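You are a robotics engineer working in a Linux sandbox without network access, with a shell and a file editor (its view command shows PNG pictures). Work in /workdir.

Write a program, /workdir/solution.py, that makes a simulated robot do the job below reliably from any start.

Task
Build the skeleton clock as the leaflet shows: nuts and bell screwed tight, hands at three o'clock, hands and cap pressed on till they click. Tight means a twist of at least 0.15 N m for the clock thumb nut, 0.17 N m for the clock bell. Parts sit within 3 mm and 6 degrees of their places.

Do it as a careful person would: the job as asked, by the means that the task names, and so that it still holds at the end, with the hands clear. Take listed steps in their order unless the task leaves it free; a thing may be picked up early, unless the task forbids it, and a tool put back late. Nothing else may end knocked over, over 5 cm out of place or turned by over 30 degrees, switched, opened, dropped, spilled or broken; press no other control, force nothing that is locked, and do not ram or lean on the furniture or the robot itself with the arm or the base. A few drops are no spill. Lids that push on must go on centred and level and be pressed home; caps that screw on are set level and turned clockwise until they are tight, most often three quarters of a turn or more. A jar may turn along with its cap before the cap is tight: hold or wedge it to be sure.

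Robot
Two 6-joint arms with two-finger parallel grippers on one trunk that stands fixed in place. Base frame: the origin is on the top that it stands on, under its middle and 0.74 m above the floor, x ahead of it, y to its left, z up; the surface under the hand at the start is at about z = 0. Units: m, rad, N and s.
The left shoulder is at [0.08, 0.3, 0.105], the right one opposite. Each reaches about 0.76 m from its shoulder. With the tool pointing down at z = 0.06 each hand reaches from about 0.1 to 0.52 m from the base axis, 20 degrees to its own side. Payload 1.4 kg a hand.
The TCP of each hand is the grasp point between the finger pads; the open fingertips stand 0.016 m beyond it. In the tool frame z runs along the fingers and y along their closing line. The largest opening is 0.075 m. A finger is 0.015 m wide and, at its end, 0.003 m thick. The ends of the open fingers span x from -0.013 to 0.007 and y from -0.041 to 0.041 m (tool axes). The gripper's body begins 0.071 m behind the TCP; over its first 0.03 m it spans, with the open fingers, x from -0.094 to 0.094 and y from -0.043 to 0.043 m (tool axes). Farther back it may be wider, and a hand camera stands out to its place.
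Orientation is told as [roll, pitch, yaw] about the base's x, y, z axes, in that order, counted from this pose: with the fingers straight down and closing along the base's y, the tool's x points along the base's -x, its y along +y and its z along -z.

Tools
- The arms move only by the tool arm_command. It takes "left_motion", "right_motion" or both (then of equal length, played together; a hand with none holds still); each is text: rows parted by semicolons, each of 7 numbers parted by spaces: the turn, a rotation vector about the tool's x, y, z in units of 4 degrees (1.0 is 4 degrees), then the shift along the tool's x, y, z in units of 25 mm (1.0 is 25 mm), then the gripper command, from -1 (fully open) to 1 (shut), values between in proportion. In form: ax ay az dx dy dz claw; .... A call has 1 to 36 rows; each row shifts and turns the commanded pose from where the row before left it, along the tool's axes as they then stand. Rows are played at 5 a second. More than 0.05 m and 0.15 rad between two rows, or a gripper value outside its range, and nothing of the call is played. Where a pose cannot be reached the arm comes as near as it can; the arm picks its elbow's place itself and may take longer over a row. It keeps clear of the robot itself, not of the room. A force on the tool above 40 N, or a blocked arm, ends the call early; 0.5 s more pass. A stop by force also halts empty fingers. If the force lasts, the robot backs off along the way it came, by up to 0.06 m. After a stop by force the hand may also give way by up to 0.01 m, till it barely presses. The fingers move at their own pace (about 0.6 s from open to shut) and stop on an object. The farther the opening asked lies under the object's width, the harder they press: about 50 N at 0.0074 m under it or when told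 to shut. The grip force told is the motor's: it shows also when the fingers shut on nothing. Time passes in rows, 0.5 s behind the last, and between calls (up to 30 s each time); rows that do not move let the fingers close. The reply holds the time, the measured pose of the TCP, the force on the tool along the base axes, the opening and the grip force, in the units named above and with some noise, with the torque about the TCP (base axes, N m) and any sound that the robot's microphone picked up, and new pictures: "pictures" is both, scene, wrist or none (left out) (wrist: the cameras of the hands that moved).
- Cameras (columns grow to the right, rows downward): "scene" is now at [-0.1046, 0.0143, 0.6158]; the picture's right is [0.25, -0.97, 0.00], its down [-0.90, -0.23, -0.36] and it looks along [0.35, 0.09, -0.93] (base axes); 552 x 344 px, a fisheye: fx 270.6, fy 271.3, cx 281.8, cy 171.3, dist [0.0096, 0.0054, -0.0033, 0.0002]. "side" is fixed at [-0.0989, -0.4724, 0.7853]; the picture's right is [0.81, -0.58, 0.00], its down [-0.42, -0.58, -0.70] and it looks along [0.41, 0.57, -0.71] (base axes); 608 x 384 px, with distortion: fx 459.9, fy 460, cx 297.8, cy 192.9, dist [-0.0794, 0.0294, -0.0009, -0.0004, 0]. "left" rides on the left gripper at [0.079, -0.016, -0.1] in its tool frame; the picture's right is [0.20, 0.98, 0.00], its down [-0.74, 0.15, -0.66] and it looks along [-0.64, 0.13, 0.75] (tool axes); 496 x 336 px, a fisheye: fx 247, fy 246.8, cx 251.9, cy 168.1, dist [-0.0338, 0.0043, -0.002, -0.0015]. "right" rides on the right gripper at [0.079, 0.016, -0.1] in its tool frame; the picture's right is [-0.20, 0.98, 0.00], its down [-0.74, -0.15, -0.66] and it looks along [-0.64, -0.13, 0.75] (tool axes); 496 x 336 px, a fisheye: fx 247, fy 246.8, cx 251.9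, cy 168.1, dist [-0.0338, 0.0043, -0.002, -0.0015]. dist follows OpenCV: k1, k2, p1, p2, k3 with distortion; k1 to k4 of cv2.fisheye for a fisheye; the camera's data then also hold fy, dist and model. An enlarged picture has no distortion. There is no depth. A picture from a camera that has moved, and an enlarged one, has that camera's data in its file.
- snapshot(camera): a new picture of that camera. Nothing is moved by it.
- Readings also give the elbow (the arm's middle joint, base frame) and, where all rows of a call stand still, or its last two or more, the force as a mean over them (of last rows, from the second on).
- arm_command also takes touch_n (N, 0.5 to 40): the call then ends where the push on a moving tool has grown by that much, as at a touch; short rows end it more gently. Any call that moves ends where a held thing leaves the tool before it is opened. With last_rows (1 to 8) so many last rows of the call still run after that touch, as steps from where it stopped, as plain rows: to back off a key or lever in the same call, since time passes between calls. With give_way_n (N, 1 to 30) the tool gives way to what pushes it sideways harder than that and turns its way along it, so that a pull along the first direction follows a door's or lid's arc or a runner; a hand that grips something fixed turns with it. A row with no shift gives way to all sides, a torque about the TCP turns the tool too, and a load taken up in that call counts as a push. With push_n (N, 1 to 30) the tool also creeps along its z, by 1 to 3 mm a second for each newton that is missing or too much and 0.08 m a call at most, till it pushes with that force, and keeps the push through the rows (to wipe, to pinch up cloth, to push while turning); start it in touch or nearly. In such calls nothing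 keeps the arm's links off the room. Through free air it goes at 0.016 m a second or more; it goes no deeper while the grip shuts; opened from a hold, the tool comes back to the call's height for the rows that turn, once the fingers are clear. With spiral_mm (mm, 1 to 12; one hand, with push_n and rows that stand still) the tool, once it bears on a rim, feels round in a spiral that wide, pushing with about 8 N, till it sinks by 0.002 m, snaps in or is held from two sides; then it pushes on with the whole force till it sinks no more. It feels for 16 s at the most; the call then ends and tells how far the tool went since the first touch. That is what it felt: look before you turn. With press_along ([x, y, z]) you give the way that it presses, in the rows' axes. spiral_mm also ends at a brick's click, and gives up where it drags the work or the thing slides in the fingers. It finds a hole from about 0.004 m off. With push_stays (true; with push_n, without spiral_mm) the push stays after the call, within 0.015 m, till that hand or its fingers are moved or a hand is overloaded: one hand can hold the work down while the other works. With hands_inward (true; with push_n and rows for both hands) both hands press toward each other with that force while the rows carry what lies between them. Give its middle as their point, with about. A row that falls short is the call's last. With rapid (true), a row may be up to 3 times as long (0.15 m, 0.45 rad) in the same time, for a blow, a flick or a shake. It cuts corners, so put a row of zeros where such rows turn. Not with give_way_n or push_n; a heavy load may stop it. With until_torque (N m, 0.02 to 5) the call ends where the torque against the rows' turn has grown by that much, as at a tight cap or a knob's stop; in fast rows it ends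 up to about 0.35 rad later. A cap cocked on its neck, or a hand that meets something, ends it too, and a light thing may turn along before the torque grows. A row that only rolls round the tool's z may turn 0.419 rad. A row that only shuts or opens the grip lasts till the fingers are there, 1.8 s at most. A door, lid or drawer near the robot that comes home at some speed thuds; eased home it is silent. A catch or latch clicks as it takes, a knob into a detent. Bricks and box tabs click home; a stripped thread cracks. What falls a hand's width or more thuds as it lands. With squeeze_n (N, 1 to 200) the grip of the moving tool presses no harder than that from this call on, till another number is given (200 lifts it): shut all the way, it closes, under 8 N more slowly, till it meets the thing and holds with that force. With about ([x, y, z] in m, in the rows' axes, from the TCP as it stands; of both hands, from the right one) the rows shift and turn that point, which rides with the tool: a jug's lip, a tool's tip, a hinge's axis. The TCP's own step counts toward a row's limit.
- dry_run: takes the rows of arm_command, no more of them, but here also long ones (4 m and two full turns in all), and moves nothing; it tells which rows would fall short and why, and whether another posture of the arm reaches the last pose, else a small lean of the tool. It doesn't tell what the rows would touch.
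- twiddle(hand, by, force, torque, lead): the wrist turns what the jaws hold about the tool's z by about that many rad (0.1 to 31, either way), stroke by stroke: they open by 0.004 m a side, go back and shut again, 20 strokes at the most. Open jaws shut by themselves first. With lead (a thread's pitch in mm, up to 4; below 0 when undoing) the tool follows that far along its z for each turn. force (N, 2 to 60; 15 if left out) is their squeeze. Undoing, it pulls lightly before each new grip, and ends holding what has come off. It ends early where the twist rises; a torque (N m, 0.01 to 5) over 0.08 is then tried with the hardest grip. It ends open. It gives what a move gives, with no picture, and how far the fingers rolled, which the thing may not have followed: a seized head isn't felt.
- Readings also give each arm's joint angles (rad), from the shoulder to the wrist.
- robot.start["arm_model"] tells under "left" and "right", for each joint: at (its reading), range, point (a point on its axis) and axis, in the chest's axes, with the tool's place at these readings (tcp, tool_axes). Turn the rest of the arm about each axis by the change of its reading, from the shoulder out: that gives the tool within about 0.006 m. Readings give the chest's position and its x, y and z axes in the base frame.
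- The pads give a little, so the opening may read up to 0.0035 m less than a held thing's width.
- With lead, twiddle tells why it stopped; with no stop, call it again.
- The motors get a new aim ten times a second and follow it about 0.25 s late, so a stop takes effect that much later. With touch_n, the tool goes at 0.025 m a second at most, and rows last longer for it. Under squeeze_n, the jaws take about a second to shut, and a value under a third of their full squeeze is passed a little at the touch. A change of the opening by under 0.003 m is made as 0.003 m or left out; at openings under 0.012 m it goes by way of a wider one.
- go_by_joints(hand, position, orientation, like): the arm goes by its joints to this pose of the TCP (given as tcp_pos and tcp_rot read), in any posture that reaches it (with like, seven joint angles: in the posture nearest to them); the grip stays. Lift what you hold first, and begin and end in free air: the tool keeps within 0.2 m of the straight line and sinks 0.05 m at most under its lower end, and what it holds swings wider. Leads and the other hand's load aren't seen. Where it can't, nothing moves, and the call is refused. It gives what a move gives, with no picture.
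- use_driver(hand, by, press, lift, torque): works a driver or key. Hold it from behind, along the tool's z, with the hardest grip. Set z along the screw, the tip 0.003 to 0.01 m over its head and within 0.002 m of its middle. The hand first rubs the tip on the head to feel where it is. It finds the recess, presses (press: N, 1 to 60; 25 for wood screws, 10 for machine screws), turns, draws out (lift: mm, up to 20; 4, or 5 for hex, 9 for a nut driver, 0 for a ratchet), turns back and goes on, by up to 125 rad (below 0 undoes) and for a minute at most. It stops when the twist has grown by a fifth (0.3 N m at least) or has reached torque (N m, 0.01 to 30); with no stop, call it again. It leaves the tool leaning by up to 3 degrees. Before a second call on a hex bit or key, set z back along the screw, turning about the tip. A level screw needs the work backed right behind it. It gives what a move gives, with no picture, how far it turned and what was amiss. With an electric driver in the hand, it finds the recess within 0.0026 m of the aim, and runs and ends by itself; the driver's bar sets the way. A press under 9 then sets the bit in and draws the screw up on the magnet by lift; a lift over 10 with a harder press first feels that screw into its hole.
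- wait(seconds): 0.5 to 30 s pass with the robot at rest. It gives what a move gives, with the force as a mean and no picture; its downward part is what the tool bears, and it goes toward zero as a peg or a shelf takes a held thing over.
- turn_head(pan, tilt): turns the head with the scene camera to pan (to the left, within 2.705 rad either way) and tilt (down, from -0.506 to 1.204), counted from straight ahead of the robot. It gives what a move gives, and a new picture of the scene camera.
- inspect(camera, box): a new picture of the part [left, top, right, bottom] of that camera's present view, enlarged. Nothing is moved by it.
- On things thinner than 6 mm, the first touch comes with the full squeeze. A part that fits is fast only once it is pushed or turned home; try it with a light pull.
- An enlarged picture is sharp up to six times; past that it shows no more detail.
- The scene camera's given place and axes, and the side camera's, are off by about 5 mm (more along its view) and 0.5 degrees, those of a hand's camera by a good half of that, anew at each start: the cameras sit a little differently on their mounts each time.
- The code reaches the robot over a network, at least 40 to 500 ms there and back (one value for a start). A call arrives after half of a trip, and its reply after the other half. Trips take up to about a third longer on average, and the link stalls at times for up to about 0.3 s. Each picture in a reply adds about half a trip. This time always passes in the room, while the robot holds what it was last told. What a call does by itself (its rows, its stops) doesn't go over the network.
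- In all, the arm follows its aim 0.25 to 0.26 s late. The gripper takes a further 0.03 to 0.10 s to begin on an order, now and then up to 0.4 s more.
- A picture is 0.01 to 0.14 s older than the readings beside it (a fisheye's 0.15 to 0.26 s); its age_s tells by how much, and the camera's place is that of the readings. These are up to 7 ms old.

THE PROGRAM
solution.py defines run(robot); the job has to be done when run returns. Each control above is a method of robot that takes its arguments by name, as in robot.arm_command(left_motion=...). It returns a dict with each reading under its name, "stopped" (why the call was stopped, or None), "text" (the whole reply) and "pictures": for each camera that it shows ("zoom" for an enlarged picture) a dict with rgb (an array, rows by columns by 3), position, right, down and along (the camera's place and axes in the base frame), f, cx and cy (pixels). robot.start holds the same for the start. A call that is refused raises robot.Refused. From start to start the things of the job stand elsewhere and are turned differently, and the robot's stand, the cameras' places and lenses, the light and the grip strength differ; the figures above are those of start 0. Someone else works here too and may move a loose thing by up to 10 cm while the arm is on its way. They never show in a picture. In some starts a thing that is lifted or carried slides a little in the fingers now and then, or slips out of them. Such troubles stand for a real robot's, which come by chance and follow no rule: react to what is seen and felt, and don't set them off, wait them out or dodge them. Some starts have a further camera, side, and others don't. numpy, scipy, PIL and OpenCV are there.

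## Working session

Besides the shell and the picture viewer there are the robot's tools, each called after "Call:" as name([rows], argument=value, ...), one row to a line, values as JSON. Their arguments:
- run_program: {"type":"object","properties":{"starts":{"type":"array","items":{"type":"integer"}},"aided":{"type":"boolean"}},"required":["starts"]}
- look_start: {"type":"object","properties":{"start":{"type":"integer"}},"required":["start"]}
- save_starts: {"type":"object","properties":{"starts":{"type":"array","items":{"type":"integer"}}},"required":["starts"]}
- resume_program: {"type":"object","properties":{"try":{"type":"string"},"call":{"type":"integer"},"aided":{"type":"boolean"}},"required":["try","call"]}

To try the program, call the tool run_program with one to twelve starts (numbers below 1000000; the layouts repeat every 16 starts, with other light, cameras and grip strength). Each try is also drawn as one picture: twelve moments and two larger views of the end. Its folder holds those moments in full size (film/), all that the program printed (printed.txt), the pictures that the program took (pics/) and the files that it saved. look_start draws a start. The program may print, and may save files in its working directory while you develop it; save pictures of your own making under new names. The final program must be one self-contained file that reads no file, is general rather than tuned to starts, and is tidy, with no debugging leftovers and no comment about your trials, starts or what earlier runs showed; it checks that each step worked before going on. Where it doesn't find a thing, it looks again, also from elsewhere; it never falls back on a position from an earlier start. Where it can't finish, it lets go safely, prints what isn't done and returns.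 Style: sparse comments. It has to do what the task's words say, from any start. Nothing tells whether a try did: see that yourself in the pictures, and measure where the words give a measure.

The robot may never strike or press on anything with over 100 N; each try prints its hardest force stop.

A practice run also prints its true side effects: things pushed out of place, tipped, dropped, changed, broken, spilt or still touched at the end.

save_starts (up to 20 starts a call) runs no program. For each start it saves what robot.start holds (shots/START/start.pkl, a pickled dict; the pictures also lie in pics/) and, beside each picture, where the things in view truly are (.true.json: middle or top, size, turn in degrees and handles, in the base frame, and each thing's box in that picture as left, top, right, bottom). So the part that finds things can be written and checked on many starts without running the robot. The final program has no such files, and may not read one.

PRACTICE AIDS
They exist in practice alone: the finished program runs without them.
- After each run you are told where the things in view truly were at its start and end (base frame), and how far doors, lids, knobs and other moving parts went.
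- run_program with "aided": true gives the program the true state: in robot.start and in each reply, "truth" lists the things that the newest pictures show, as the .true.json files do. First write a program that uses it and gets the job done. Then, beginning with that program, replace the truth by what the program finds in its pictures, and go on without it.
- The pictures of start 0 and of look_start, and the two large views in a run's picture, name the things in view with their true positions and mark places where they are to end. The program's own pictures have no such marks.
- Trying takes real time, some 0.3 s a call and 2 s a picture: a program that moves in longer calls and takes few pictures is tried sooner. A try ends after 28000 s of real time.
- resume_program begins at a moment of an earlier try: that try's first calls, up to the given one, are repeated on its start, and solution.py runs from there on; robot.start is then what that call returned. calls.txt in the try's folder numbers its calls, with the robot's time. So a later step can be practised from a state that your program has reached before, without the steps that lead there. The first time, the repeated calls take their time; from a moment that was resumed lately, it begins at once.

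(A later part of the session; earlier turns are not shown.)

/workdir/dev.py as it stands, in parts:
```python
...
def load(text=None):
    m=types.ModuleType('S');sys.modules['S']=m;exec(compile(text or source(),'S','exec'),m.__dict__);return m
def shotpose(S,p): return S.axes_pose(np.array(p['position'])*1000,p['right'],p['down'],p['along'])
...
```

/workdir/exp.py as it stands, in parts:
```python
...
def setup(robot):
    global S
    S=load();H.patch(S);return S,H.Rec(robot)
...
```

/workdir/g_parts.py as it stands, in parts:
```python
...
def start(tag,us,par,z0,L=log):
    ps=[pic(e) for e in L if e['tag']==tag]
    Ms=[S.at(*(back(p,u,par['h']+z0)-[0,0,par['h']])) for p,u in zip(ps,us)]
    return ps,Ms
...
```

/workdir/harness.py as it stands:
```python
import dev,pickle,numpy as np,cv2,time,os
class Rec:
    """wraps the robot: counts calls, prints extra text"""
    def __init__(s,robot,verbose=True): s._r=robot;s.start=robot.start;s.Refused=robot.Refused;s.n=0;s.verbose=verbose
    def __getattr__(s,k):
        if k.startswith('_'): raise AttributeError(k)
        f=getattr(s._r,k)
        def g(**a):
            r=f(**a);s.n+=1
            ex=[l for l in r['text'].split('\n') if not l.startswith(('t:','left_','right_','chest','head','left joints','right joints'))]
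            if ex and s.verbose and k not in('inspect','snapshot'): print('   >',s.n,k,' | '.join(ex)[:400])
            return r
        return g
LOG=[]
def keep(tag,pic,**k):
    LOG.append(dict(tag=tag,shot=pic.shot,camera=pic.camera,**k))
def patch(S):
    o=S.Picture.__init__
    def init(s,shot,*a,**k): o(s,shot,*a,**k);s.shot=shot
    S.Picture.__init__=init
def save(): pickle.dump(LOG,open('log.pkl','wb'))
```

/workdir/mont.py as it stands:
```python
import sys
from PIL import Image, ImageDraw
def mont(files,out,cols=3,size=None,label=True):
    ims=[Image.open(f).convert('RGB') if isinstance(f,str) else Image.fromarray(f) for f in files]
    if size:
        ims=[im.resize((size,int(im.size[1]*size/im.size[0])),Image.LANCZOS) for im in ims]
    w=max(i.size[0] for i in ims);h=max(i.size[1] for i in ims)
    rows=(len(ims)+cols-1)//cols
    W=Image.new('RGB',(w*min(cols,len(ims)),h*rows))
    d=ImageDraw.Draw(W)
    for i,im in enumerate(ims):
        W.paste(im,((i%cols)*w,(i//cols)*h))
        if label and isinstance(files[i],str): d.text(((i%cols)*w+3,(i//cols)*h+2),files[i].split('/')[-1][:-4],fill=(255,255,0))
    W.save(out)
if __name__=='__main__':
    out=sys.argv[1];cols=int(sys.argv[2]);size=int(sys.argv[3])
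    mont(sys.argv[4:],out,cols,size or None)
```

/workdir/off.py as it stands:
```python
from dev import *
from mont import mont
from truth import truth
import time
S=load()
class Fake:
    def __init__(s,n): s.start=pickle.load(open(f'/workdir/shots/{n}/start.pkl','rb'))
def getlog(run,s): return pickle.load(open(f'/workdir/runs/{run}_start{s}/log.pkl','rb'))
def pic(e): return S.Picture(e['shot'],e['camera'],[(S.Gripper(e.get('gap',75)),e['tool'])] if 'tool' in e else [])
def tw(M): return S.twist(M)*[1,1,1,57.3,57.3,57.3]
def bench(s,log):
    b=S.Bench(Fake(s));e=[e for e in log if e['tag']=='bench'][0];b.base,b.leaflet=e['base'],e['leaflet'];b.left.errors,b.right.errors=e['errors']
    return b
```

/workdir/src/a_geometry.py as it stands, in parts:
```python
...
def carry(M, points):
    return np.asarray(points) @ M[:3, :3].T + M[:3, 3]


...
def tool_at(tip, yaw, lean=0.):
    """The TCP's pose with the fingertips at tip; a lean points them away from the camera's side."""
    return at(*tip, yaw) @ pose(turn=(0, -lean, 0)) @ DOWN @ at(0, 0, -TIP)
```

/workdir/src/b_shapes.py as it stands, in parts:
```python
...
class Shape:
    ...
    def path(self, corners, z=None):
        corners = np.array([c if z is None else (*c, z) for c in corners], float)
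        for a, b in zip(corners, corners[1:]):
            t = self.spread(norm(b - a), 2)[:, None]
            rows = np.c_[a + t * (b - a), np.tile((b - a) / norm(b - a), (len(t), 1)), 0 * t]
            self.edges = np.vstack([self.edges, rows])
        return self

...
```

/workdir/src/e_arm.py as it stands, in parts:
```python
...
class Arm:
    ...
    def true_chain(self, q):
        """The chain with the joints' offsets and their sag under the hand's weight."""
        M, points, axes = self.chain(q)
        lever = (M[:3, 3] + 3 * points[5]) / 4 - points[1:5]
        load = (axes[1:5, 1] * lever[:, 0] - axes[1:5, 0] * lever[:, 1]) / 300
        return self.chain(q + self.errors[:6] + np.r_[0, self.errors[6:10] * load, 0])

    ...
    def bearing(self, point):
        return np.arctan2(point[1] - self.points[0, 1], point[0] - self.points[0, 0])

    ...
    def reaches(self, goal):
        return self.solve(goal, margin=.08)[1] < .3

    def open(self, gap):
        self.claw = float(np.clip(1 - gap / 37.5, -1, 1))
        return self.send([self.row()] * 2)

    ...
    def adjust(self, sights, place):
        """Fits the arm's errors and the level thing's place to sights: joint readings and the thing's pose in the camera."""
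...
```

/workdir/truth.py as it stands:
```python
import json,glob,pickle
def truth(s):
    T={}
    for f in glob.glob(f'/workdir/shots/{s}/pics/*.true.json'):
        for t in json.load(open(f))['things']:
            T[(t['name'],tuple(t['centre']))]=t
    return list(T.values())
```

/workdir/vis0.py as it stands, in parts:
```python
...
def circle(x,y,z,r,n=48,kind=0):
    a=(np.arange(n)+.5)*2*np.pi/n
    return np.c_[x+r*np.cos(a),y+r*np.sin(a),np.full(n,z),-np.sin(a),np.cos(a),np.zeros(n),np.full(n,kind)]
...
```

Call:
run_program(starts=[18,19,21,24,25,26,29])

```text
start 18: the program ran to its end; ended at 206 s after 137 calls; force stops 0; side effects: none; picture: runs/015_start18/film.png
truly, at the start (base frame, m): spring barrel middle [0.358, 0.515, 0.018], turned -60.0 degrees; large brass wheel middle [0.452, 0.653, 0.017], turned 89.0 degrees; copper wheel middle [0.26, 0.367, 0.029], turned 115.0 degrees; steel escape wheel middle [0.375, 0.639, 0.021], turned 96.0 degrees; blue anchor middle [0.342, 0.094, 0.021], turned -132.0 degrees; clock pillar middle [0.444, 0.59, 0.022], turned 1.0 degrees; clock pillar middle [0.454, 0.354, 0.022], turned 88.0 degrees; clock pillar middle [0.463, 0.409, 0.022], turned 108.0 degrees; clock pillar middle [0.452, 0.502, 0.022], turned -134.0 degrees; front plate middle [0.411, 0.049, 0.014], turned -95.0 degrees; enamel clock face middle [0.434, -0.103, 0.015], turned -76.0 degrees; clock thumb nut middle [0.273, 0.062, 0.007], turned 11.0 degrees; clock thumb nut middle [0.182, 0.038, 0.007], turned -171.0 degrees; clock thumb nut middle [0.037, 0.088, 0.007], turned -77.0 degrees; clock thumb nut middle [0.239, 0.012, 0.007], turned -49.0 degrees; short hour hand middle [0.257, -0.079,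 0.005], turned -23.0 degrees
truly, at the end (base frame, m): spring barrel middle [0.358, 0.515, 0.018], turned -60.0 degrees; large brass wheel middle [0.452, 0.653, 0.017], turned 89.0 degrees; copper wheel middle [0.26, 0.367, 0.029], turned 115.0 degrees; steel escape wheel middle [0.375, 0.639, 0.021], turned 96.0 degrees; blue anchor middle [0.342, 0.094, 0.021], turned -132.0 degrees; clock pillar middle [0.444, 0.59, 0.022], turned 1.0 degrees; clock pillar middle [0.454, 0.354, 0.022], turned 88.0 degrees; clock pillar middle [0.463, 0.409, 0.022], turned 108.0 degrees; clock pillar middle [0.452, 0.502, 0.022], turned -134.0 degrees; front plate middle [0.411, 0.049, 0.014], turned -95.0 degrees; enamel clock face middle [0.434, -0.103, 0.015], turned -76.0 degrees; clock thumb nut middle [0.273, 0.062, 0.007], turned 11.0 degrees; clock thumb nut middle [0.182, 0.038, 0.007], turned -171.0 degrees; clock thumb nut middle [0.037, 0.088, 0.007], turned -77.0 degrees; clock thumb nut middle [0.239, 0.012, 0.007], turned -49.0 degrees; short hour hand middle [0.257, -0.079, 0.005], turned -23.0 degrees
[0.86 0.82 0.87]
cal 24 1.79
no view [-14. 199.] left 33 96 137.4
calR [-6.66  5.12  0.77] 1.3
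   > 118 arm_command right hand out of reach, approached as far as the arm can: row 7 (row 7: the arm would meet the robot's body; short by 0.005 m and 0.07 rad)
   > 120 arm_command right hand out of reach, approached as far as the arm can: row 4 (row 4: joint 4 at its end (1 is at the shoulder); short by 0.012 m and 0.122 rad)
   > 122 arm_command right hand out of reach, approached as far as the arm can: row 1 (row 1: joint 4 at its end (1 is at the shoulder); short by 0.021 m and 0.105 rad)
   > 124 arm_command right hand out of reach, approached as far as the arm can: row 1 (row 1: joint 4 at its end (1 is at the shoulder); short by 0.024 m and 0.122 rad)
   > 126 arm_command right hand out of reach, approached as far as the arm can: row 1 (row 1: joint 4 at its end (1 is at the shoulder); short by 0.037 m and 0.105 rad)
   > 128 arm_command right hand out of reach, approached as far as the arm can: row 1 (row 1: joint 4 at its end (1 is at the shoulder); short by 0.037 m and 0.087 rad)
   > 130 arm_command right hand out of reach, approached as far as the arm can: row 1 (row 1: joint 4 at its end (1 is at the shoulder); short by 0.035 m and 0.07 rad)
   > 132 arm_command right hand out of reach, approached as far as the arm can: row 1 (row 1: joint 4 at its end (1 is at the shoulder); short by 0.04 m and 0.087 rad)
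   > 134 arm_command right hand out of reach, approached as far as the arm can: row 1 (row 1: joint 4 at its end (1 is at the shoulder); short by 0.038 m and 0.105 rad)
   > 136 arm_command right hand out of reach, approached as far as the arm can: row 1 (row 1: joint 4 at its end (1 is at the shoulder); short by 0.039 m and 0.105 rad)
no view [639. -27.] right 11 137 205.1

start 19: the program ran to its end; ended at 163 s after 120 calls; force stops 0; side effects: none; picture: runs/015_start19/film.png
truly, at the start (base frame, m): spring barrel middle [0.363, 0.442, 0.018], turned 140.0 degrees; large brass wheel middle [0.446, 0.336, 0.027], turned -58.0 degrees; copper wheel middle [0.158, 0.318, 0.019], turned 79.0 degrees; steel escape wheel middle [0.178, 0.513, 0.021], turned -100.0 degrees; blue anchor middle [0.118, 0.182, 0.021], turned 65.0 degrees; clock pillar middle [0.252, 0.34, 0.032], turned -96.0 degrees; clock pillar middle [0.439, 0.254, 0.022], turned -130.0 degrees; clock pillar middle [0.343, 0.35, 0.032], turned -69.0 degrees; clock pillar middle [0.343, 0.27, 0.008], turned 0.0 degrees; front plate middle [0.356, -0.048, 0.014], turned -94.0 degrees; enamel clock face middle [0.431, -0.261, 0.01], turned -172.0 degrees; clock thumb nut middle [0.22, -0.031, 0.007], turned 130.0 degrees; clock thumb nut middle [0.057, 0.079, 0.007], turned 124.0 degrees; clock thumb nut middle [0.228, -0.196, 0.007], turned -115.0 degrees; clock thumb nut middle [0.116, -0.159, 0.007], turned -32.0 degrees; short hour hand middle [0.212, -0.08, 0.005], turned 12.0 degrees
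truly, at the end (base frame, m): spring barrel middle [0.363, 0.442, 0.018], turned 140.0 degrees; large brass wheel middle [0.446, 0.336, 0.027], turned -58.0 degrees; copper wheel middle [0.158, 0.318, 0.019], turned 79.0 degrees; steel escape wheel middle [0.178, 0.513, 0.021], turned -100.0 degrees; blue anchor middle [0.118, 0.182, 0.021], turned 65.0 degrees; clock pillar middle [0.252, 0.34, 0.032], turned -96.0 degrees; clock pillar middle [0.439, 0.254, 0.022], turned -130.0 degrees; clock pillar middle [0.343, 0.35, 0.032], turned -69.0 degrees; clock pillar middle [0.343, 0.27, 0.008], turned 0.0 degrees; front plate middle [0.356, -0.048, 0.014], turned -94.0 degrees; enamel clock face middle [0.431, -0.261, 0.01], turned -172.0 degrees; clock thumb nut middle [0.22, -0.031, 0.007], turned 130.0 degrees; clock thumb nut middle [0.057, 0.079, 0.007], turned 124.0 degrees; clock thumb nut middle [0.228, -0.196, 0.007], turned -115.0 degrees; clock thumb nut middle [0.116, -0.159, 0.007], turned -32.0 degrees; short hour hand middle [0.212, -0.08, 0.005], turned 12.0 degrees
[0.82 0.82 0.89]
cal 24 1.25
no view [-13. 199.] left 30 90 118.0
calR [3.08 5.52 0.08] 2.14
   > 111 arm_command right hand out of reach, approached as far as the arm can: row 9 (row 9: the arm would meet the robot's body; short by 0.021 m and 0.017 rad)
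   > 113 arm_command right hand out of reach, approached as far as the arm can: row 1 (row 1: the arm would meet the robot's body; short by 0.038 m and 0.122 rad)
   > 117 arm_command right hand out of reach, approached as far as the arm can: row 3 (row 3: joint 4 at its end (1 is at the shoulder); short by 0.023 m and 0.105 rad)
   > 119 arm_command right hand out of reach, approached as far as the arm can: row 1 (row 1: joint 4 at its end (1 is at the shoulder); short by 0.019 m and 0.105 rad)
no view [ 386. -244.] no view [ 349. -139.] no view [280. -52.] no view [185.   7.] no view [406. -38.] no view [ 462. -136.] no view [ 490. -244.] no view [ 594. -244.] no view [ 571. -134.] no view [525. -31.] no view [ 678. -133.] right 7 120 163.0

start 21: the program ran to its end; ended at 180 s after 136 calls; force stops 0; side effects: none; picture: runs/015_start21/film.png
truly, at the start (base frame, m): spring barrel middle [0.274, 0.519, 0.008], turned 80.0 degrees; large brass wheel middle [0.174, 0.284, 0.017], turned -20.0 degrees; copper wheel middle [0.122, 0.411, 0.019], turned -8.0 degrees; steel escape wheel middle [0.539, 0.474, 0.021], turned 23.0 degrees; blue anchor middle [0.277, 0.368, 0.031], turned -56.0 degrees; clock pillar middle [0.349, 0.59, 0.022], turned -111.0 degrees; clock pillar middle [0.353, 0.409, 0.032], turned -94.0 degrees; clock pillar middle [0.437, 0.302, 0.032], turned -4.0 degrees; clock pillar middle [0.381, 0.541, 0.022], turned -10.0 degrees; front plate middle [0.38, -0.055, 0.014], turned -90.0 degrees; enamel clock face middle [0.424, -0.231, 0.015], turned -102.0 degrees; clock thumb nut middle [0.094, 0.131, 0.007], turned 161.0 degrees; clock thumb nut middle [0.174, -0.079, 0.007], turned 45.0 degrees; clock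 thumb nut middle [0.204, -0.139, 0.007], turned -9.0 degrees; clock thumb nut middle [0.144, -0.13, 0.007], turned 125.0 degrees; short hour hand middle [0.206, -0.209, 0.005], turned -109.0 degrees
truly, at the end (base frame, m): spring barrel middle [0.274, 0.519, 0.008], turned 80.0 degrees; large brass wheel middle [0.174, 0.284, 0.017], turned -20.0 degrees; copper wheel middle [0.122, 0.411, 0.019], turned -8.0 degrees; steel escape wheel middle [0.539, 0.474, 0.021], turned 23.0 degrees; blue anchor middle [0.277, 0.368, 0.031], turned -56.0 degrees; clock pillar middle [0.349, 0.59, 0.022], turned -111.0 degrees; clock pillar middle [0.353, 0.409, 0.032], turned -94.0 degrees; clock pillar middle [0.437, 0.302, 0.032], turned -4.0 degrees; clock pillar middle [0.381, 0.541, 0.022], turned -10.0 degrees; front plate middle [0.38, -0.055, 0.014], turned -90.0 degrees; enamel clock face middle [0.424, -0.231, 0.015], turned -102.0 degrees; clock thumb nut middle [0.094, 0.131, 0.007], turned 161.0 degrees; clock thumb nut middle [0.174, -0.079, 0.007], turned 45.0 degrees; clock thumb nut middle [0.204, -0.139, 0.007], turned -9.0 degrees; clock thumb nut middle [0.144, -0.13, 0.007], turned 125.0 degrees; short hour hand middle [0.206, -0.209, 0.005], turned -109.0 degrees
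[0.85 0.74 0.9 ]
cal 24 1.27
no view [-13. 199.] no view [698. 356.] left 29 88 118.3
calR [ 3.28 -0.45 -0.09] 1.41
no view [ -13. -199.] no view [ 678. -133.] right 16 136 179.6

start 24: the program ran to its end; ended at 166 s after 136 calls; force stops 0; side effects: none; picture: runs/015_start24/film.png
truly, at the start (base frame, m): spring barrel middle [0.097, 0.504, 0.008], turned 61.0 degrees; large brass wheel middle [0.411, 0.353, 0.027], turned 119.0 degrees; copper wheel middle [0.416, 0.265, 0.029], turned -99.0 degrees; steel escape wheel middle [0.253, 0.285, 0.031], turned 4.0 degrees; blue anchor middle [0.172, 0.192, 0.021], turned -92.0 degrees; clock pillar middle [0.562, 0.379, 0.022], turned -11.0 degrees; clock pillar middle [0.171, 0.381, 0.008], turned -92.0 degrees; clock pillar middle [0.174, 0.532, 0.022], turned 44.0 degrees; clock pillar middle [0.5, 0.343, 0.022], turned 83.0 degrees; front plate middle [0.401, -0.055, 0.014], turned -99.0 degrees; enamel clock face middle [0.4, -0.21, 0.013], turned -79.0 degrees; clock thumb nut middle [0.265, -0.041, 0.007], turned 31.0 degrees; clock thumb nut middle [0.201, -0.001, 0.007], turned -121.0 degrees; clock thumb nut middle [0.168, -0.092, 0.007], turned -92.0 degrees; clock thumb nut middle [0.148, -0.225, 0.007], turned 56.0 degrees; short hour hand middle [0.178, -0.14, 0.005], turned -85.0 degrees
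truly, at the end (base frame, m): spring barrel middle [0.097, 0.504, 0.008], turned 61.0 degrees; large brass wheel middle [0.411, 0.353, 0.027], turned 119.0 degrees; copper wheel middle [0.416, 0.265, 0.029], turned -99.0 degrees; steel escape wheel middle [0.253, 0.285, 0.031], turned 4.0 degrees; blue anchor middle [0.172, 0.192, 0.021], turned -92.0 degrees; clock pillar middle [0.562, 0.379, 0.022], turned -11.0 degrees; clock pillar middle [0.171, 0.381, 0.008], turned -92.0 degrees; clock pillar middle [0.174, 0.532, 0.022], turned 44.0 degrees; clock pillar middle [0.5, 0.343, 0.022], turned 83.0 degrees; front plate middle [0.401, -0.055, 0.014], turned -99.0 degrees; enamel clock face middle [0.4, -0.21, 0.013], turned -79.0 degrees; clock thumb nut middle [0.265, -0.041, 0.007], turned 31.0 degrees; clock thumb nut middle [0.201, -0.001, 0.007], turned -121.0 degrees; clock thumb nut middle [0.168, -0.092, 0.007], turned -92.0 degrees; clock thumb nut middle [0.148, -0.225, 0.007], turned 56.0 degrees; short hour hand middle [0.178, -0.14, 0.005], turned -85.0 degrees
[0.86 0.83 0.91]
cal 24 1.39
no view [-13. 199.] no view [698. 356.] left 29 88 109.5
calR [ 9.26 -4.28 -0.27] 1.52
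no view [ -13. -199.] no view [ 678. -133.] right 16 136 165.9

start 25: the program ran to its end; ended at 210 s after 136 calls; force stops 0; side effects: none; picture: runs/015_start25/film.png
truly, at the start (base frame, m): spring barrel middle [0.186, 0.487, 0.014], turned 169.0 degrees; large brass wheel middle [0.433, 0.278, 0.018], turned 109.0 degrees; copper wheel middle [0.331, 0.366, 0.029], turned -20.0 degrees; steel escape wheel middle [0.105, 0.18, 0.021], turned 105.0 degrees; blue anchor middle [0.373, 0.561, 0.021], turned -34.0 degrees; clock pillar middle [0.347, 0.303, 0.032], turned 180.0 degrees; clock pillar middle [0.475, 0.483, 0.022], turned -135.0 degrees; clock pillar middle [0.138, 0.287, 0.022], turned -120.0 degrees; clock pillar middle [0.127, 0.118, 0.022], turned 11.0 degrees; front plate middle [0.394, -0.043, 0.014], turned -87.0 degrees; enamel clock face middle [0.458, -0.187, 0.015], turned -84.0 degrees; clock thumb nut middle [0.122, 0.035, 0.007], turned 62.0 degrees; clock thumb nut middle [0.257, -0.013, 0.007], turned 65.0 degrees; clock thumb nut middle [0.183, -0.027, 0.007], turned -70.0 degrees; clock thumb nut middle [0.079, -0.107, 0.007], turned 149.0 degrees; short hour hand middle [0.194, -0.147, 0.005], turned -100.0 degrees
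truly, at the end (base frame, m): spring barrel middle [0.186, 0.487, 0.014], turned 169.0 degrees; large brass wheel middle [0.433, 0.278, 0.018], turned 109.0 degrees; copper wheel middle [0.331, 0.366, 0.029], turned -20.0 degrees; steel escape wheel middle [0.105, 0.18, 0.021], turned 105.0 degrees; blue anchor middle [0.373, 0.561, 0.021], turned -34.0 degrees; clock pillar middle [0.347, 0.303, 0.032], turned 180.0 degrees; clock pillar middle [0.475, 0.483, 0.022], turned -135.0 degrees; clock pillar middle [0.138, 0.287, 0.022], turned -120.0 degrees; clock pillar middle [0.127, 0.118, 0.022], turned 11.0 degrees; front plate middle [0.394, -0.043, 0.014], turned -87.0 degrees; enamel clock face middle [0.458, -0.187, 0.015], turned -84.0 degrees; clock thumb nut middle [0.122, 0.035, 0.007], turned 62.0 degrees; clock thumb nut middle [0.257, -0.013, 0.007], turned 65.0 degrees; clock thumb nut middle [0.183, -0.027, 0.007], turned -70.0 degrees; clock thumb nut middle [0.079, -0.107, 0.007], turned 149.0 degrees; short hour hand middle [0.194, -0.147, 0.005], turned -100.0 degrees
[0.82 0.82 0.9 ]
cal 24 0.62
no view [-13. 199.] no view [28. 74.] no view [698. 356.] left 29 88 134.6
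calR [-10.55  -3.53   0.29] 1.07
no view [ -13. -199.] no view [ 678. -133.] right 16 136 209.1

start 26: the program ran to its end; ended at 166 s after 135 calls; force stops 0; side effects: none; picture: runs/015_start26/film.png
truly, at the start (base frame, m): spring barrel middle [0.363, 0.451, 0.018], turned -58.0 degrees; large brass wheel middle [0.616, 0.495, 0.017], turned 88.0 degrees; copper wheel middle [0.155, 0.456, 0.019], turned -164.0 degrees; steel escape wheel middle [0.02, 0.557, 0.021], turned -62.0 degrees; blue anchor middle [0.392, 0.049, 0.019], turned 157.0 degrees; clock pillar middle [0.236, 0.483, 0.032], turned 47.0 degrees; clock pillar middle [0.523, 0.556, 0.022], turned -112.0 degrees; clock pillar middle [0.463, 0.342, 0.022], turned -11.0 degrees; clock pillar middle [0.492, 0.137, 0.022], turned 86.0 degrees; front plate middle [0.374, 0.052, 0.014], turned -90.0 degrees; enamel clock face middle [0.438, -0.092, 0.015], turned -86.0 degrees; clock thumb nut middle [0.147, 0.193, 0.007], turned 112.0 degrees; clock thumb nut middle [0.187, 0.092, 0.007], turned -132.0 degrees; clock thumb nut middle [0.12, 0.018, 0.007], turned -13.0 degrees; clock thumb nut middle [0.187, 0.011, 0.007], turned -6.0 degrees; short hour hand middle [0.246, -0.033, 0.005], turned 143.0 degrees
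truly, at the end (base frame, m): spring barrel middle [0.363, 0.451, 0.018], turned -58.0 degrees; large brass wheel middle [0.616, 0.495, 0.017], turned 88.0 degrees; copper wheel middle [0.155, 0.456, 0.019], turned -164.0 degrees; steel escape wheel middle [0.02, 0.557, 0.021], turned -62.0 degrees; blue anchor middle [0.392, 0.049, 0.019], turned 157.0 degrees; clock pillar middle [0.236, 0.483, 0.032], turned 47.0 degrees; clock pillar middle [0.523, 0.556, 0.022], turned -112.0 degrees; clock pillar middle [0.463, 0.342, 0.022], turned -11.0 degrees; clock pillar middle [0.492, 0.137, 0.022], turned 86.0 degrees; front plate middle [0.374, 0.052, 0.014], turned -90.0 degrees; enamel clock face middle [0.438, -0.092, 0.015], turned -86.0 degrees; clock thumb nut middle [0.147, 0.193, 0.007], turned 112.0 degrees; clock thumb nut middle [0.187, 0.092, 0.007], turned -132.0 degrees; clock thumb nut middle [0.12, 0.018, 0.007], turned -13.0 degrees; clock thumb nut middle [0.187, 0.011, 0.007], turned -6.0 degrees; short hour hand middle [0.246, -0.033, 0.005], turned 143.0 degrees
[0.86 0.88 0.91]
cal 24 2.53
no view [-14. 199.] left 32 94 107.6
calR [17.33 -4.26 -1.02] 2.24
no view [639. -27.] right 11 135 166.0

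start 29: the program ran to its end; ended at 177 s after 132 calls; force stops 0; side effects: none; picture: runs/015_start29/film.png
truly, at the start (base frame, m): spring barrel middle [0.615, 0.491, 0.008], turned -99.0 degrees; large brass wheel middle [0.061, 0.532, 0.017], turned -171.0 degrees; copper wheel middle [0.254, 0.542, 0.029], turned -169.0 degrees; steel escape wheel middle [0.132, 0.377, 0.021], turned -21.0 degrees; blue anchor middle [0.419, 0.367, 0.031], turned 97.0 degrees; clock pillar middle [0.098, 0.455, 0.022], turned -65.0 degrees; clock pillar middle [0.472, 0.586, 0.022], turned 134.0 degrees; clock pillar middle [0.166, 0.61, 0.022], turned 100.0 degrees; clock pillar middle [0.342, 0.337, 0.022], turned -88.0 degrees; front plate middle [0.398, 0.062, 0.014], turned -90.0 degrees; enamel clock face middle [0.438, -0.126, 0.015], turned -82.0 degrees; clock thumb nut middle [0.124, 0.144, 0.007], turned -160.0 degrees; clock thumb nut middle [0.159, 0.062, 0.007], turned -57.0 degrees; clock thumb nut middle [0.23, 0.086, 0.007], turned 143.0 degrees; clock thumb nut middle [0.076, 0.013, 0.007], turned -154.0 degrees; short hour hand middle [0.271, -0.076, 0.005], turned -68.0 degrees
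truly, at the end (base frame, m): spring barrel middle [0.615, 0.491, 0.008], turned -99.0 degrees; large brass wheel middle [0.061, 0.532, 0.017], turned -171.0 degrees; copper wheel middle [0.254, 0.542, 0.029], turned -169.0 degrees; steel escape wheel middle [0.132, 0.377, 0.021], turned -21.0 degrees; blue anchor middle [0.419, 0.367, 0.031], turned 97.0 degrees; clock pillar middle [0.098, 0.455, 0.022], turned -65.0 degrees; clock pillar middle [0.472, 0.586, 0.022], turned 134.0 degrees; clock pillar middle [0.166, 0.61, 0.022], turned 100.0 degrees; clock pillar middle [0.342, 0.337, 0.022], turned -88.0 degrees; front plate middle [0.398, 0.062, 0.014], turned -90.0 degrees; enamel clock face middle [0.438, -0.126, 0.015], turned -82.0 degrees; clock thumb nut middle [0.124, 0.144, 0.007], turned -160.0 degrees; clock thumb nut middle [0.159, 0.062, 0.007], turned -57.0 degrees; clock thumb nut middle [0.23, 0.086, 0.007], turned 143.0 degrees; clock thumb nut middle [0.076, 0.013, 0.007], turned -154.0 degrees; short hour hand middle [0.271, -0.076, 0.005], turned -68.0 degrees
[0.83 0.63 0.87]
cal 24 1.35
no view [-14. 199.] left 32 94 119.5
calR [  3.11 -13.55  -0.74] 2.43
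no view [ 28. -74.] no view [639. -28.] right 10 132 177.1
```

```bash
cd /workdir; cat > t1.py <<'E'
from off import *
for s in(18,19):
    log=getlog('015',s);T=[e for e in log if e.get('side')=='right' and e['tag']=='tile'];print(s,[e['spot'][:2].round() for e in T])
    for e in T[:8]:
        M=e['tool'];print('  ',e['spot'][:2].round(),'tip',S.carry(M,(0,0,16)).round(),'yaw',round(np.arctan2(-M[0,1],M[1,1]),2),'cam',e['camera'][:3,3].round())
for s in (26,29,25):
  log=getlog('015',s);b=bench(s%16,log)
  for A in(b.left,b.right):
    e=[e for e in log if e['tag']=='sights' and e['side']==A.side][-1];A.mount=e['mount'];A.fingertips=e['tips'];P=A.adjust(e['sights'],e['place'])
    print(s,A.side,round(A.spread,2),np.degrees(A.errors[:10]),A.errors[10:13],np.degrees(A.errors[13:]))
    for q,seen in e['sights']: print('    ',q,tw(S.inv(A.true_chain(q)[0])@P@S.inv(seen)@S.inv(A.eye)))
E
python3 t1.py; sed -n 116,120p runs/015_start18/calls.txt | cut -c1-200
```

```text
18 [array([  91., -179.]), array([ 28., -74.]), array([138., -86.]), array([ 229., -147.]), array([ 349., -139.]), array([279., -52.]), array([185.,   7.]), array([406., -38.]), array([ 462., -136.]), array([ 571., -134.]), array([525., -32.])]
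   [  91. -179.] tip [ 103. -151.   77.] yaw 1.31 cam [  76. -178.  214.]
   [ 28. -74.] tip [  80. -192.  134.] yaw 1.01 cam [  37. -291.  226.]
   [138. -86.] tip [  99. -186.  124.] yaw 1.03 cam [  83. -255.  248.]
   [ 229. -147.] tip [ 100. -186.  124.] yaw 1.03 cam [  83. -255.  248.]
   [ 349. -139.] tip [  98. -188.  124.] yaw 1.03 cam [  83. -256.  247.]
   [279. -52.] tip [  97. -189.  122.] yaw 1.04 cam [  82. -257.  246.]
   [185.   7.] tip [  96. -190.  122.] yaw 1.04 cam [  82. -258.  246.]
   [406. -38.] tip [  95. -191.  121.] yaw 1.04 cam [  80. -259.  245.]
19 [array([ 173., -247.]), array([  91., -179.]), array([ -13., -199.]), array([ 28., -74.]), array([138., -86.]), array([ 229., -147.]), array([ 281., -245.])]
   [ 173. -247.] tip [ 120. -146.  137.] yaw 0.45 cam [  34. -171.  251.]
   [  91. -179.] tip [ 170. -189.   76.] yaw 1.31 cam [ 149. -215.  217.]
   [ -13. -199.] tip [  23. -127.  128.] yaw 1.38 cam [ -12. -191.  254.]
   [ 28. -74.] tip [  23. -127.  128.] yaw 1.37 cam [ -12. -190.  254.]
   [138. -86.] tip [  35. -131.  195.] yaw 1.66 cam [  18. -248.  279.]
   [ 229. -147.] tip [  -3. -158.  208.] yaw 1.86 cam [   2. -286.  277.]
   [ 281. -245.] tip [  -4. -161.  208.] yaw 1.88 cam [   3. -289.  275.]
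26 left 2.53 [-0.   -0.39  0.27  0.64 -1.12 -1.98  0.04  0.67  2.19  0.36] [ 0.86 -1.22 -1.7 ] [ 0.22 -0.37 -0.01]
     [ 0.28 -0.02  1.7   1.36  1.56 -0.  ] [-0.32 -0.11  0.42 -0.01  0.01  0.13]
     [ 0.16 -0.03  1.72  1.42  1.59  0.95] [ 0.3   0.19 -0.41  0.01  0.25  0.63]
     [ 0.4  -0.15  1.83  1.43  1.59 -1.46] [-0.43 -0.52  0.15 -0.03 -0.07 -1.69]
     [ 0.18 -0.17  1.86  1.16  1.26 -0.85] [ 0.09  0.62 -0.36  0.08  0.25  0.32]
     [ 0.1  -0.07  1.79  1.45  1.47  0.43] [-0.01 -0.52 -0.14  0.23 -0.12  0.35]
     [ 0.33 -0.01  1.72  1.45  1.66 -0.82] [-0.5  -0.47  0.34  0.   -0.23 -1.57]
     [ 0.29 -0.02  1.7   1.21  1.77  0.69] [ 0.69 -0.52 -0.21  0.17  0.16  0.58]
     [ 0.35 -0.09  1.77  1.44  1.7   1.58] [-1.53 -0.11  0.29  0.02 -0.48  0.07]
     [ 0.38 -0.35  1.97  1.21  1.53 -0.16] [ 0.2   0.82 -0.21 -0.47  0.16 -1.77]
26 right 2.24 [-0.02  0.29  0.07 -0.84  1.72 -1.61 -0.14  0.26  1.36  2.03] [ 1.54 -1.05 -2.94] [ 0.17 -0.12 -0.26]
     [0.87 0.74 0.69 1.44 1.57 0.  ] [ 0.54  1.84  0.11 -0.04  0.54 -0.14]
     [0.46 0.77 1.36 1.49 0.13 1.95] [-0.33  0.06 -0.59 -0.25 -0.61 -0.4 ]
     [0.78 0.85 0.48 1.49 1.52 1.57] [ 0.45  0.01 -0.66  0.05  0.02 -0.08]
     [0.9  0.83 0.54 1.46 1.87 0.83] [ 0.29  0.46  0.27 -0.04  0.29  0.62]
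     [ 0.95  0.88  0.45  1.45  1.68 -0.49] [-0.45 -0.97  0.17  0.14 -0.01  1.22]
     [0.81 0.71 0.76 1.47 1.45 0.93] [-0.38 -1.52  1.01  0.44  0.11 -0.87]
     [ 0.84  0.9   0.39  1.44  1.36 -0.62] [ 0.81 -1.02 -0.94 -0.09 -0.49  1.29]
     [0.8  0.56 0.97 1.33 1.61 0.26] [-0.72  1.7  -0.65 -0.06  0.05 -0.65]
29 left 1.35 [-0.01 -0.18 -0.35 -1.22  1.4  -1.15 -0.02  0.41  1.42  0.38] [ 0.39 -3.42 -3.36] [-0.03 -0.27  0.33]
     [ 0.29 -0.04  1.73  1.36  1.56 -0.  ] [ 0.36 -0.56 -0.22  0.03  0.28 -0.18]
     [0.12 0.01 1.7  1.45 1.55 0.95] [-0.1  -0.16 -0.2  -0.02 -0.07  0.41]
     [ 0.36 -0.12  1.82  1.45  1.55 -1.49] [-0.2  -0.29  0.51 -0.03  0.05 -0.71]
     [ 0.15 -0.13  1.83  1.18  1.2  -0.87] [ 0.24  0.15 -0.27  0.    0.07  0.4 ]
     [ 0.08 -0.06  1.79  1.45  1.42  0.43] [-0.83 -0.27 -0.36  0.22  0.02  0.41]
     [ 0.3   0.    1.72  1.45  1.62 -0.84] [-0.51 -0.61  0.34  0.06 -0.29 -0.75]
     [0.26 0.02 1.68 1.25 1.73 0.67] [ 0.31 -0.12 -0.37  0.08  0.15  0.46]
     [ 0.32 -0.08  1.77  1.45  1.65  1.56] [-0.96  0.    0.25 -0.02 -0.34  0.21]
     [ 0.33 -0.31  1.96  1.23  1.49 -0.18] [-0.03  0.33  0.09 -0.33  0.01 -0.56]
29 right 2.42 [ 0.02 -1.21  0.14 -4.1   2.16 -1.56  0.29  3.1   1.3   0.1 ] [ 0.18  5.19 -2.53] [0.   0.26 0.27]
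     [0.83 0.93 0.39 1.32 1.56 0.01] [ 1.26  2.33  2.34 -0.    0.62 -0.11]
     [0.45 0.82 1.3  1.45 0.13 1.98] [ 0.37 -1.63  0.45 -0.29  0.02  0.02]
     [0.75 0.9  0.36 1.48 1.52 1.6 ] [-3.24  0.43 -0.77  0.41  0.16  0.14]
     [0.86 0.95 0.3  1.41 1.86 0.83] [-0.8  -2.37 -4.2  -0.56 -0.6   0.22]
     [ 0.91  0.9   0.43  1.44  1.68 -0.51] [-0.55  0.12  1.86  0.   -0.08  0.45]
     [0.78 0.74 0.69 1.46 1.44 0.95] [-0.21 -1.17  0.32  0.49 -0.06 -0.47]
     [0.77 0.7  0.73 1.44 1.6  0.27] [-2.22  2.01  0.14 -0.14 -0.11 -0.27]
25 left 0.63 [ 0.   -0.68 -0.13 -4.79  0.67  5.13  0.08  0.15  0.63  0.28] [ 2.61 -1.37  1.08] [-0.4   0.1   0.16]
     [ 0.62  0.15  1.53  1.37  1.57 -0.01] [-0.08 -0.06 -0.16  0.05  0.09 -0.02]
     [0.47 0.16 1.54 1.45 1.56 0.92] [ 0.02 -0.21 -0.13 -0.01 -0.04  0.14]
     [ 0.68  0.06  1.66  1.46  1.57 -1.58] [ 0.38 -0.03  0.03  0.   -0.06 -0.26]
     [ 0.5   0.08  1.64  1.23  1.22 -0.93] [ 0.34  0.19 -0.1   0.    0.07  0.22]
     [0.43 0.1  1.64 1.45 1.43 0.37] [ 0.1   0.01  0.07  0.   -0.05  0.24]
     [ 0.63  0.16  1.56  1.46  1.64 -0.95] [-0.34 -0.01 -0.01  0.04 -0.05 -0.21]
     [0.59 0.24 1.43 1.34 1.74 0.58] [ 0.76 -0.51 -0.27  0.04  0.24  0.15]
     [0.64 0.09 1.61 1.45 1.66 1.45] [-0.65 -0.25  0.52 -0.02 -0.13 -0.18]
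     [ 0.65 -0.08  1.78  1.26  1.49 -0.31] [ 0.2  -0.13 -0.22 -0.15 -0.14 -0.06]
25 right 1.06 [-0.09 -0.64  0.3  -1.87  1.06 -3.52  0.11 -0.01  0.38  0.04] [ 0.03 -0.57  2.78] [-0.01  0.21 -0.09]
     [0.64 0.62 0.87 1.45 1.56 0.  ] [-0.06  1.04 -0.57  0.03 -0.03 -0.18]
     [0.58 0.56 0.99 1.46 1.55 1.56] [ 0.69  0.88  0.17  0.16 -0.14 -0.1 ]
     [0.71 0.53 1.05 1.3  1.87 0.85] [-0.06 -0.3   0.29 -0.24  0.11  0.16]
     [ 0.77  0.48  1.13  1.45  1.71 -0.46] [-0.01 -0.29  1.03  0.25  0.14  0.31]
     [0.62 0.52 1.07 1.46 1.46 0.94] [ 0.19 -0.36 -0.64 -0.   -0.07 -0.16]
     [ 0.65  0.78  0.6   1.46  1.37 -0.61] [ 1.57 -1.4   0.04 -0.01  0.05  0.21]
     [0.6  0.35 1.3  1.25 1.62 0.29] [ 0.43  0.73 -0.52 -0.22 -0.02 -0.28]
116 188.9 s arm_command
117 189.2 s inspect
118 191.7 s arm_command
119 192.0 s inspect
120 193.7 s arm_command
```

```bash
cd /workdir; cat > t1.py <<'E'
from off import *
ims=[]
for s in(1,2,7,9):
    p=pickle.load(open(f'shots/{s}/start.pkl','rb'))['pictures']['side'];C=shotpose(S,p);im=p['rgb'].copy()
    K=np.array([[p['f'],0,p['cx']],[0,p['f'],p['cy']],[0,0,1]])
    for k,c in((0,(255,0,0)),(-.3,(0,255,0))):
      for z in range(0,600,30):
        u=cv2.projectPoints(S.carry(S.inv(C),[[k*z,0,z]]),np.zeros(3),np.zeros(3),K,np.array(p['dist'],float))[0].ravel();cv2.circle(im,(int(u[0]),int(u[1])),1,c,-1)
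    ims.append(im)
mont(ims,'v/a.png',2)
E
python3 t1.py
cat > solution.py <<'E'
import sys; sys.path.insert(0,'/workdir')
from exp import *
def run(robot):
    S,_=setup(robot);L=S.Arm(robot,'left')
    def dry(*G):
        P=[L.reading,*G];return robot.dry_run(left_motion='; '.join(L.row(S.inv(a)@b) for a,b in zip(P,P[1:])))
    r=dry(S.tool_at((200,150,100),-.8,.2),S.tool_at((40,40,10),-1.5,0));print({k:v for k,v in r.items() if k!='pictures'})
    r=dry(S.tool_at((200,150,100),-.8,.2));print({k:v for k,v in r.items() if k!='pictures'})
    out=[]
    for (x,y) in((76,13),(57,79),(37,88),(138,287),(147,193),(112,400)):
        print(x,y)
        for lean in(-.3,0,.3,.6):
            row=''
            for turn in np.arange(-1.8,1.9,.6):
                G=S.tool_at((x,y,4),L.bearing((x,y))+turn,lean);H0=S.tool_at(S.carry(S.at(60,300,100,L.bearing((x,y))+.3),(250,0,0)),L.bearing((x,y))+turn,.1)
                if not L.reaches(G): row+=' -';continue
                t=dry(G)['text'];out.append((G,t));row+=' B' if 'body' in t else ' s' if 'short' in t and 'no row' not in t.lower() else ' .'
            print('  %4.1f'%lean,row)
    pickle.dump(out,open('dry.pkl','wb'))
E
```

```text
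(no output)
```

View /workdir/v/a.png

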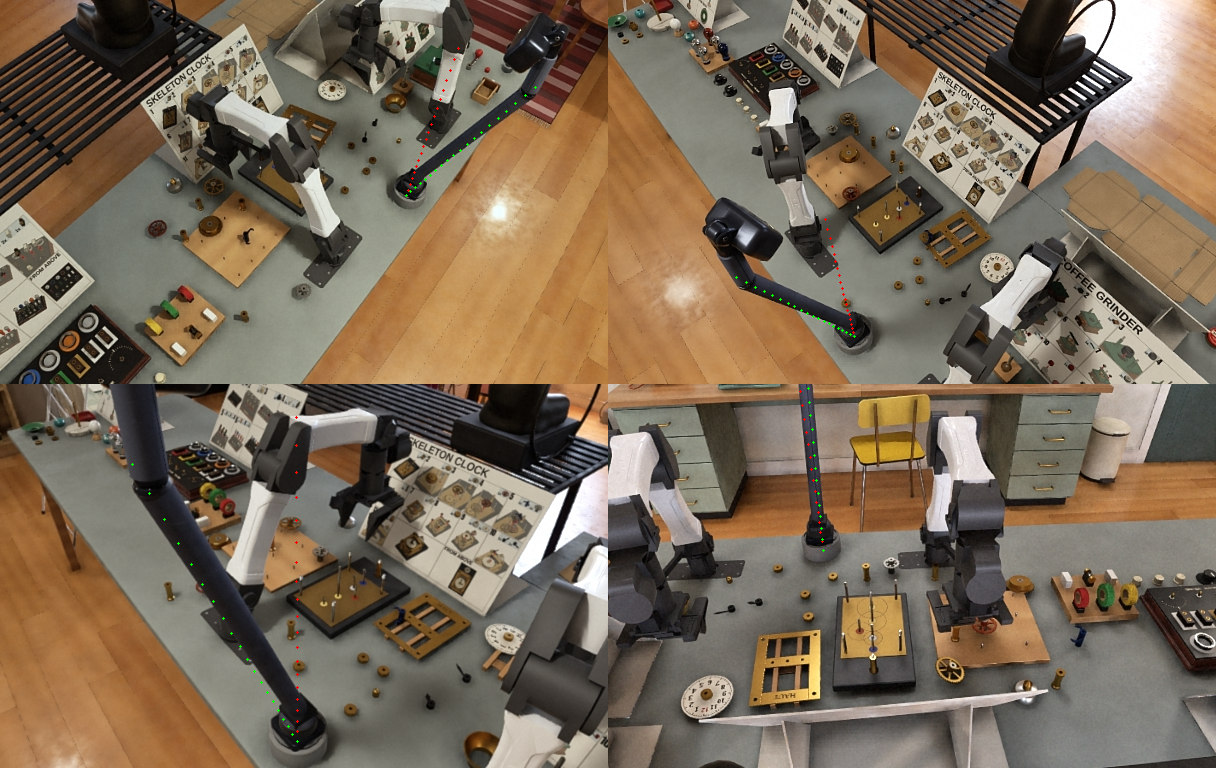

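Call:
run_program(starts=[0])

```text
start 0: the program ran to its end; ended at 67 s after 155 calls; force stops 0; side effects: none; picture: runs/016_start0/film.png
truly, at the start (base frame, m): spring barrel middle [0.433, 0.533, 0.008], turned -98.0 degrees; large brass wheel middle [0.451, 0.261, 0.017], turned -78.0 degrees; copper wheel middle [0.313, 0.51, 0.019], turned 5.0 degrees; steel escape wheel middle [0.487, 0.342, 0.021], turned 39.0 degrees; blue anchor middle [0.357, 0.374, 0.031], turned -57.0 degrees; clock pillar middle [0.568, 0.379, 0.022], turned -91.0 degrees; clock pillar middle [0.123, 0.189, 0.022], turned -168.0 degrees; clock pillar middle [0.301, 0.44, 0.032], turned 16.0 degrees; clock pillar middle [0.325, 0.243, 0.022], turned 53.0 degrees; front plate middle [0.399, -0.049, 0.014], turned -88.0 degrees; enamel clock face middle [0.44, -0.238, 0.015], turned -83.0 degrees; clock thumb nut middle [0.234, -0.008, 0.007], turned -46.0 degrees; clock thumb nut middle [0.255, -0.058, 0.007], turned -97.0 degrees; clock thumb nut middle [0.149, -0.14, 0.007], turned 91.0 degrees; clock thumb nut middle [0.196, -0.174, 0.007], turned 27.0 degrees; short hour hand middle [0.217, -0.106, 0.005], turned -90.0 degrees
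truly, at the end (base frame, m): spring barrel middle [0.433, 0.533, 0.008], turned -98.0 degrees; large brass wheel middle [0.451, 0.261, 0.017], turned -78.0 degrees; copper wheel middle [0.313, 0.51, 0.019], turned 5.0 degrees; steel escape wheel middle [0.487, 0.342, 0.021], turned 39.0 degrees; blue anchor middle [0.357, 0.374, 0.031], turned -57.0 degrees; clock pillar middle [0.568, 0.379, 0.022], turned -91.0 degrees; clock pillar middle [0.123, 0.189, 0.022], turned -168.0 degrees; clock pillar middle [0.301, 0.44, 0.032], turned 16.0 degrees; clock pillar middle [0.325, 0.243, 0.022], turned 53.0 degrees; front plate middle [0.399, -0.049, 0.014], turned -88.0 degrees; enamel clock face middle [0.44, -0.238, 0.015], turned -83.0 degrees; clock thumb nut middle [0.234, -0.008, 0.007], turned -46.0 degrees; clock thumb nut middle [0.255, -0.058, 0.007], turned -97.0 degrees; clock thumb nut middle [0.149, -0.14, 0.007], turned 91.0 degrees; clock thumb nut middle [0.196, -0.174, 0.007], turned 27.0 degrees; short hour hand middle [0.217, -0.106, 0.005], turned -90.0 degrees
{'stopped': None, 'text': "left hand would fall short: row 2 (row 2: the arm would meet the robot's body; short by 0.051 m and 0.175 rad; no clear posture reaches the last pose from here)", 'left hand would fall short': "row 2 (row 2: the arm would meet the robot's body; short by 0.051 m and 0.175 rad; no clear posture reaches the last pose from here)"}
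{'stopped': None, 'text': 'every row is in reach', 'every row is in reach': ''}
76 13
  -0.3  s B B B B . .
   0.0  s B B B B B B
   0.3  s B B B B B B
   0.6  - . B B B B -
57 79
  -0.3  s B B B B . .
   0.0  s B B B B B .
   0.3  s B . B B B .
   0.6  - . . B . B -
37 88
  -0.3  B B B B B B .
   0.0  s B B B B B .
   0.3  s B . B B B B
   0.6  - . . B B B -
138 287
  -0.3  B B B B . B B
   0.0  B B B B B B B
   0.3  B B B B B B B
   0.6  - - B - B - -
147 193
  -0.3  B B . . . . .
   0.0  B B B B . . B
   0.3  B B B B . . B
   0.6  - . B B B B -
112 400
  -0.3  B . B B B B B
   0.0  B B B B B B B
   0.3  B B B B B B B
   0.6  - B B B B B -
```

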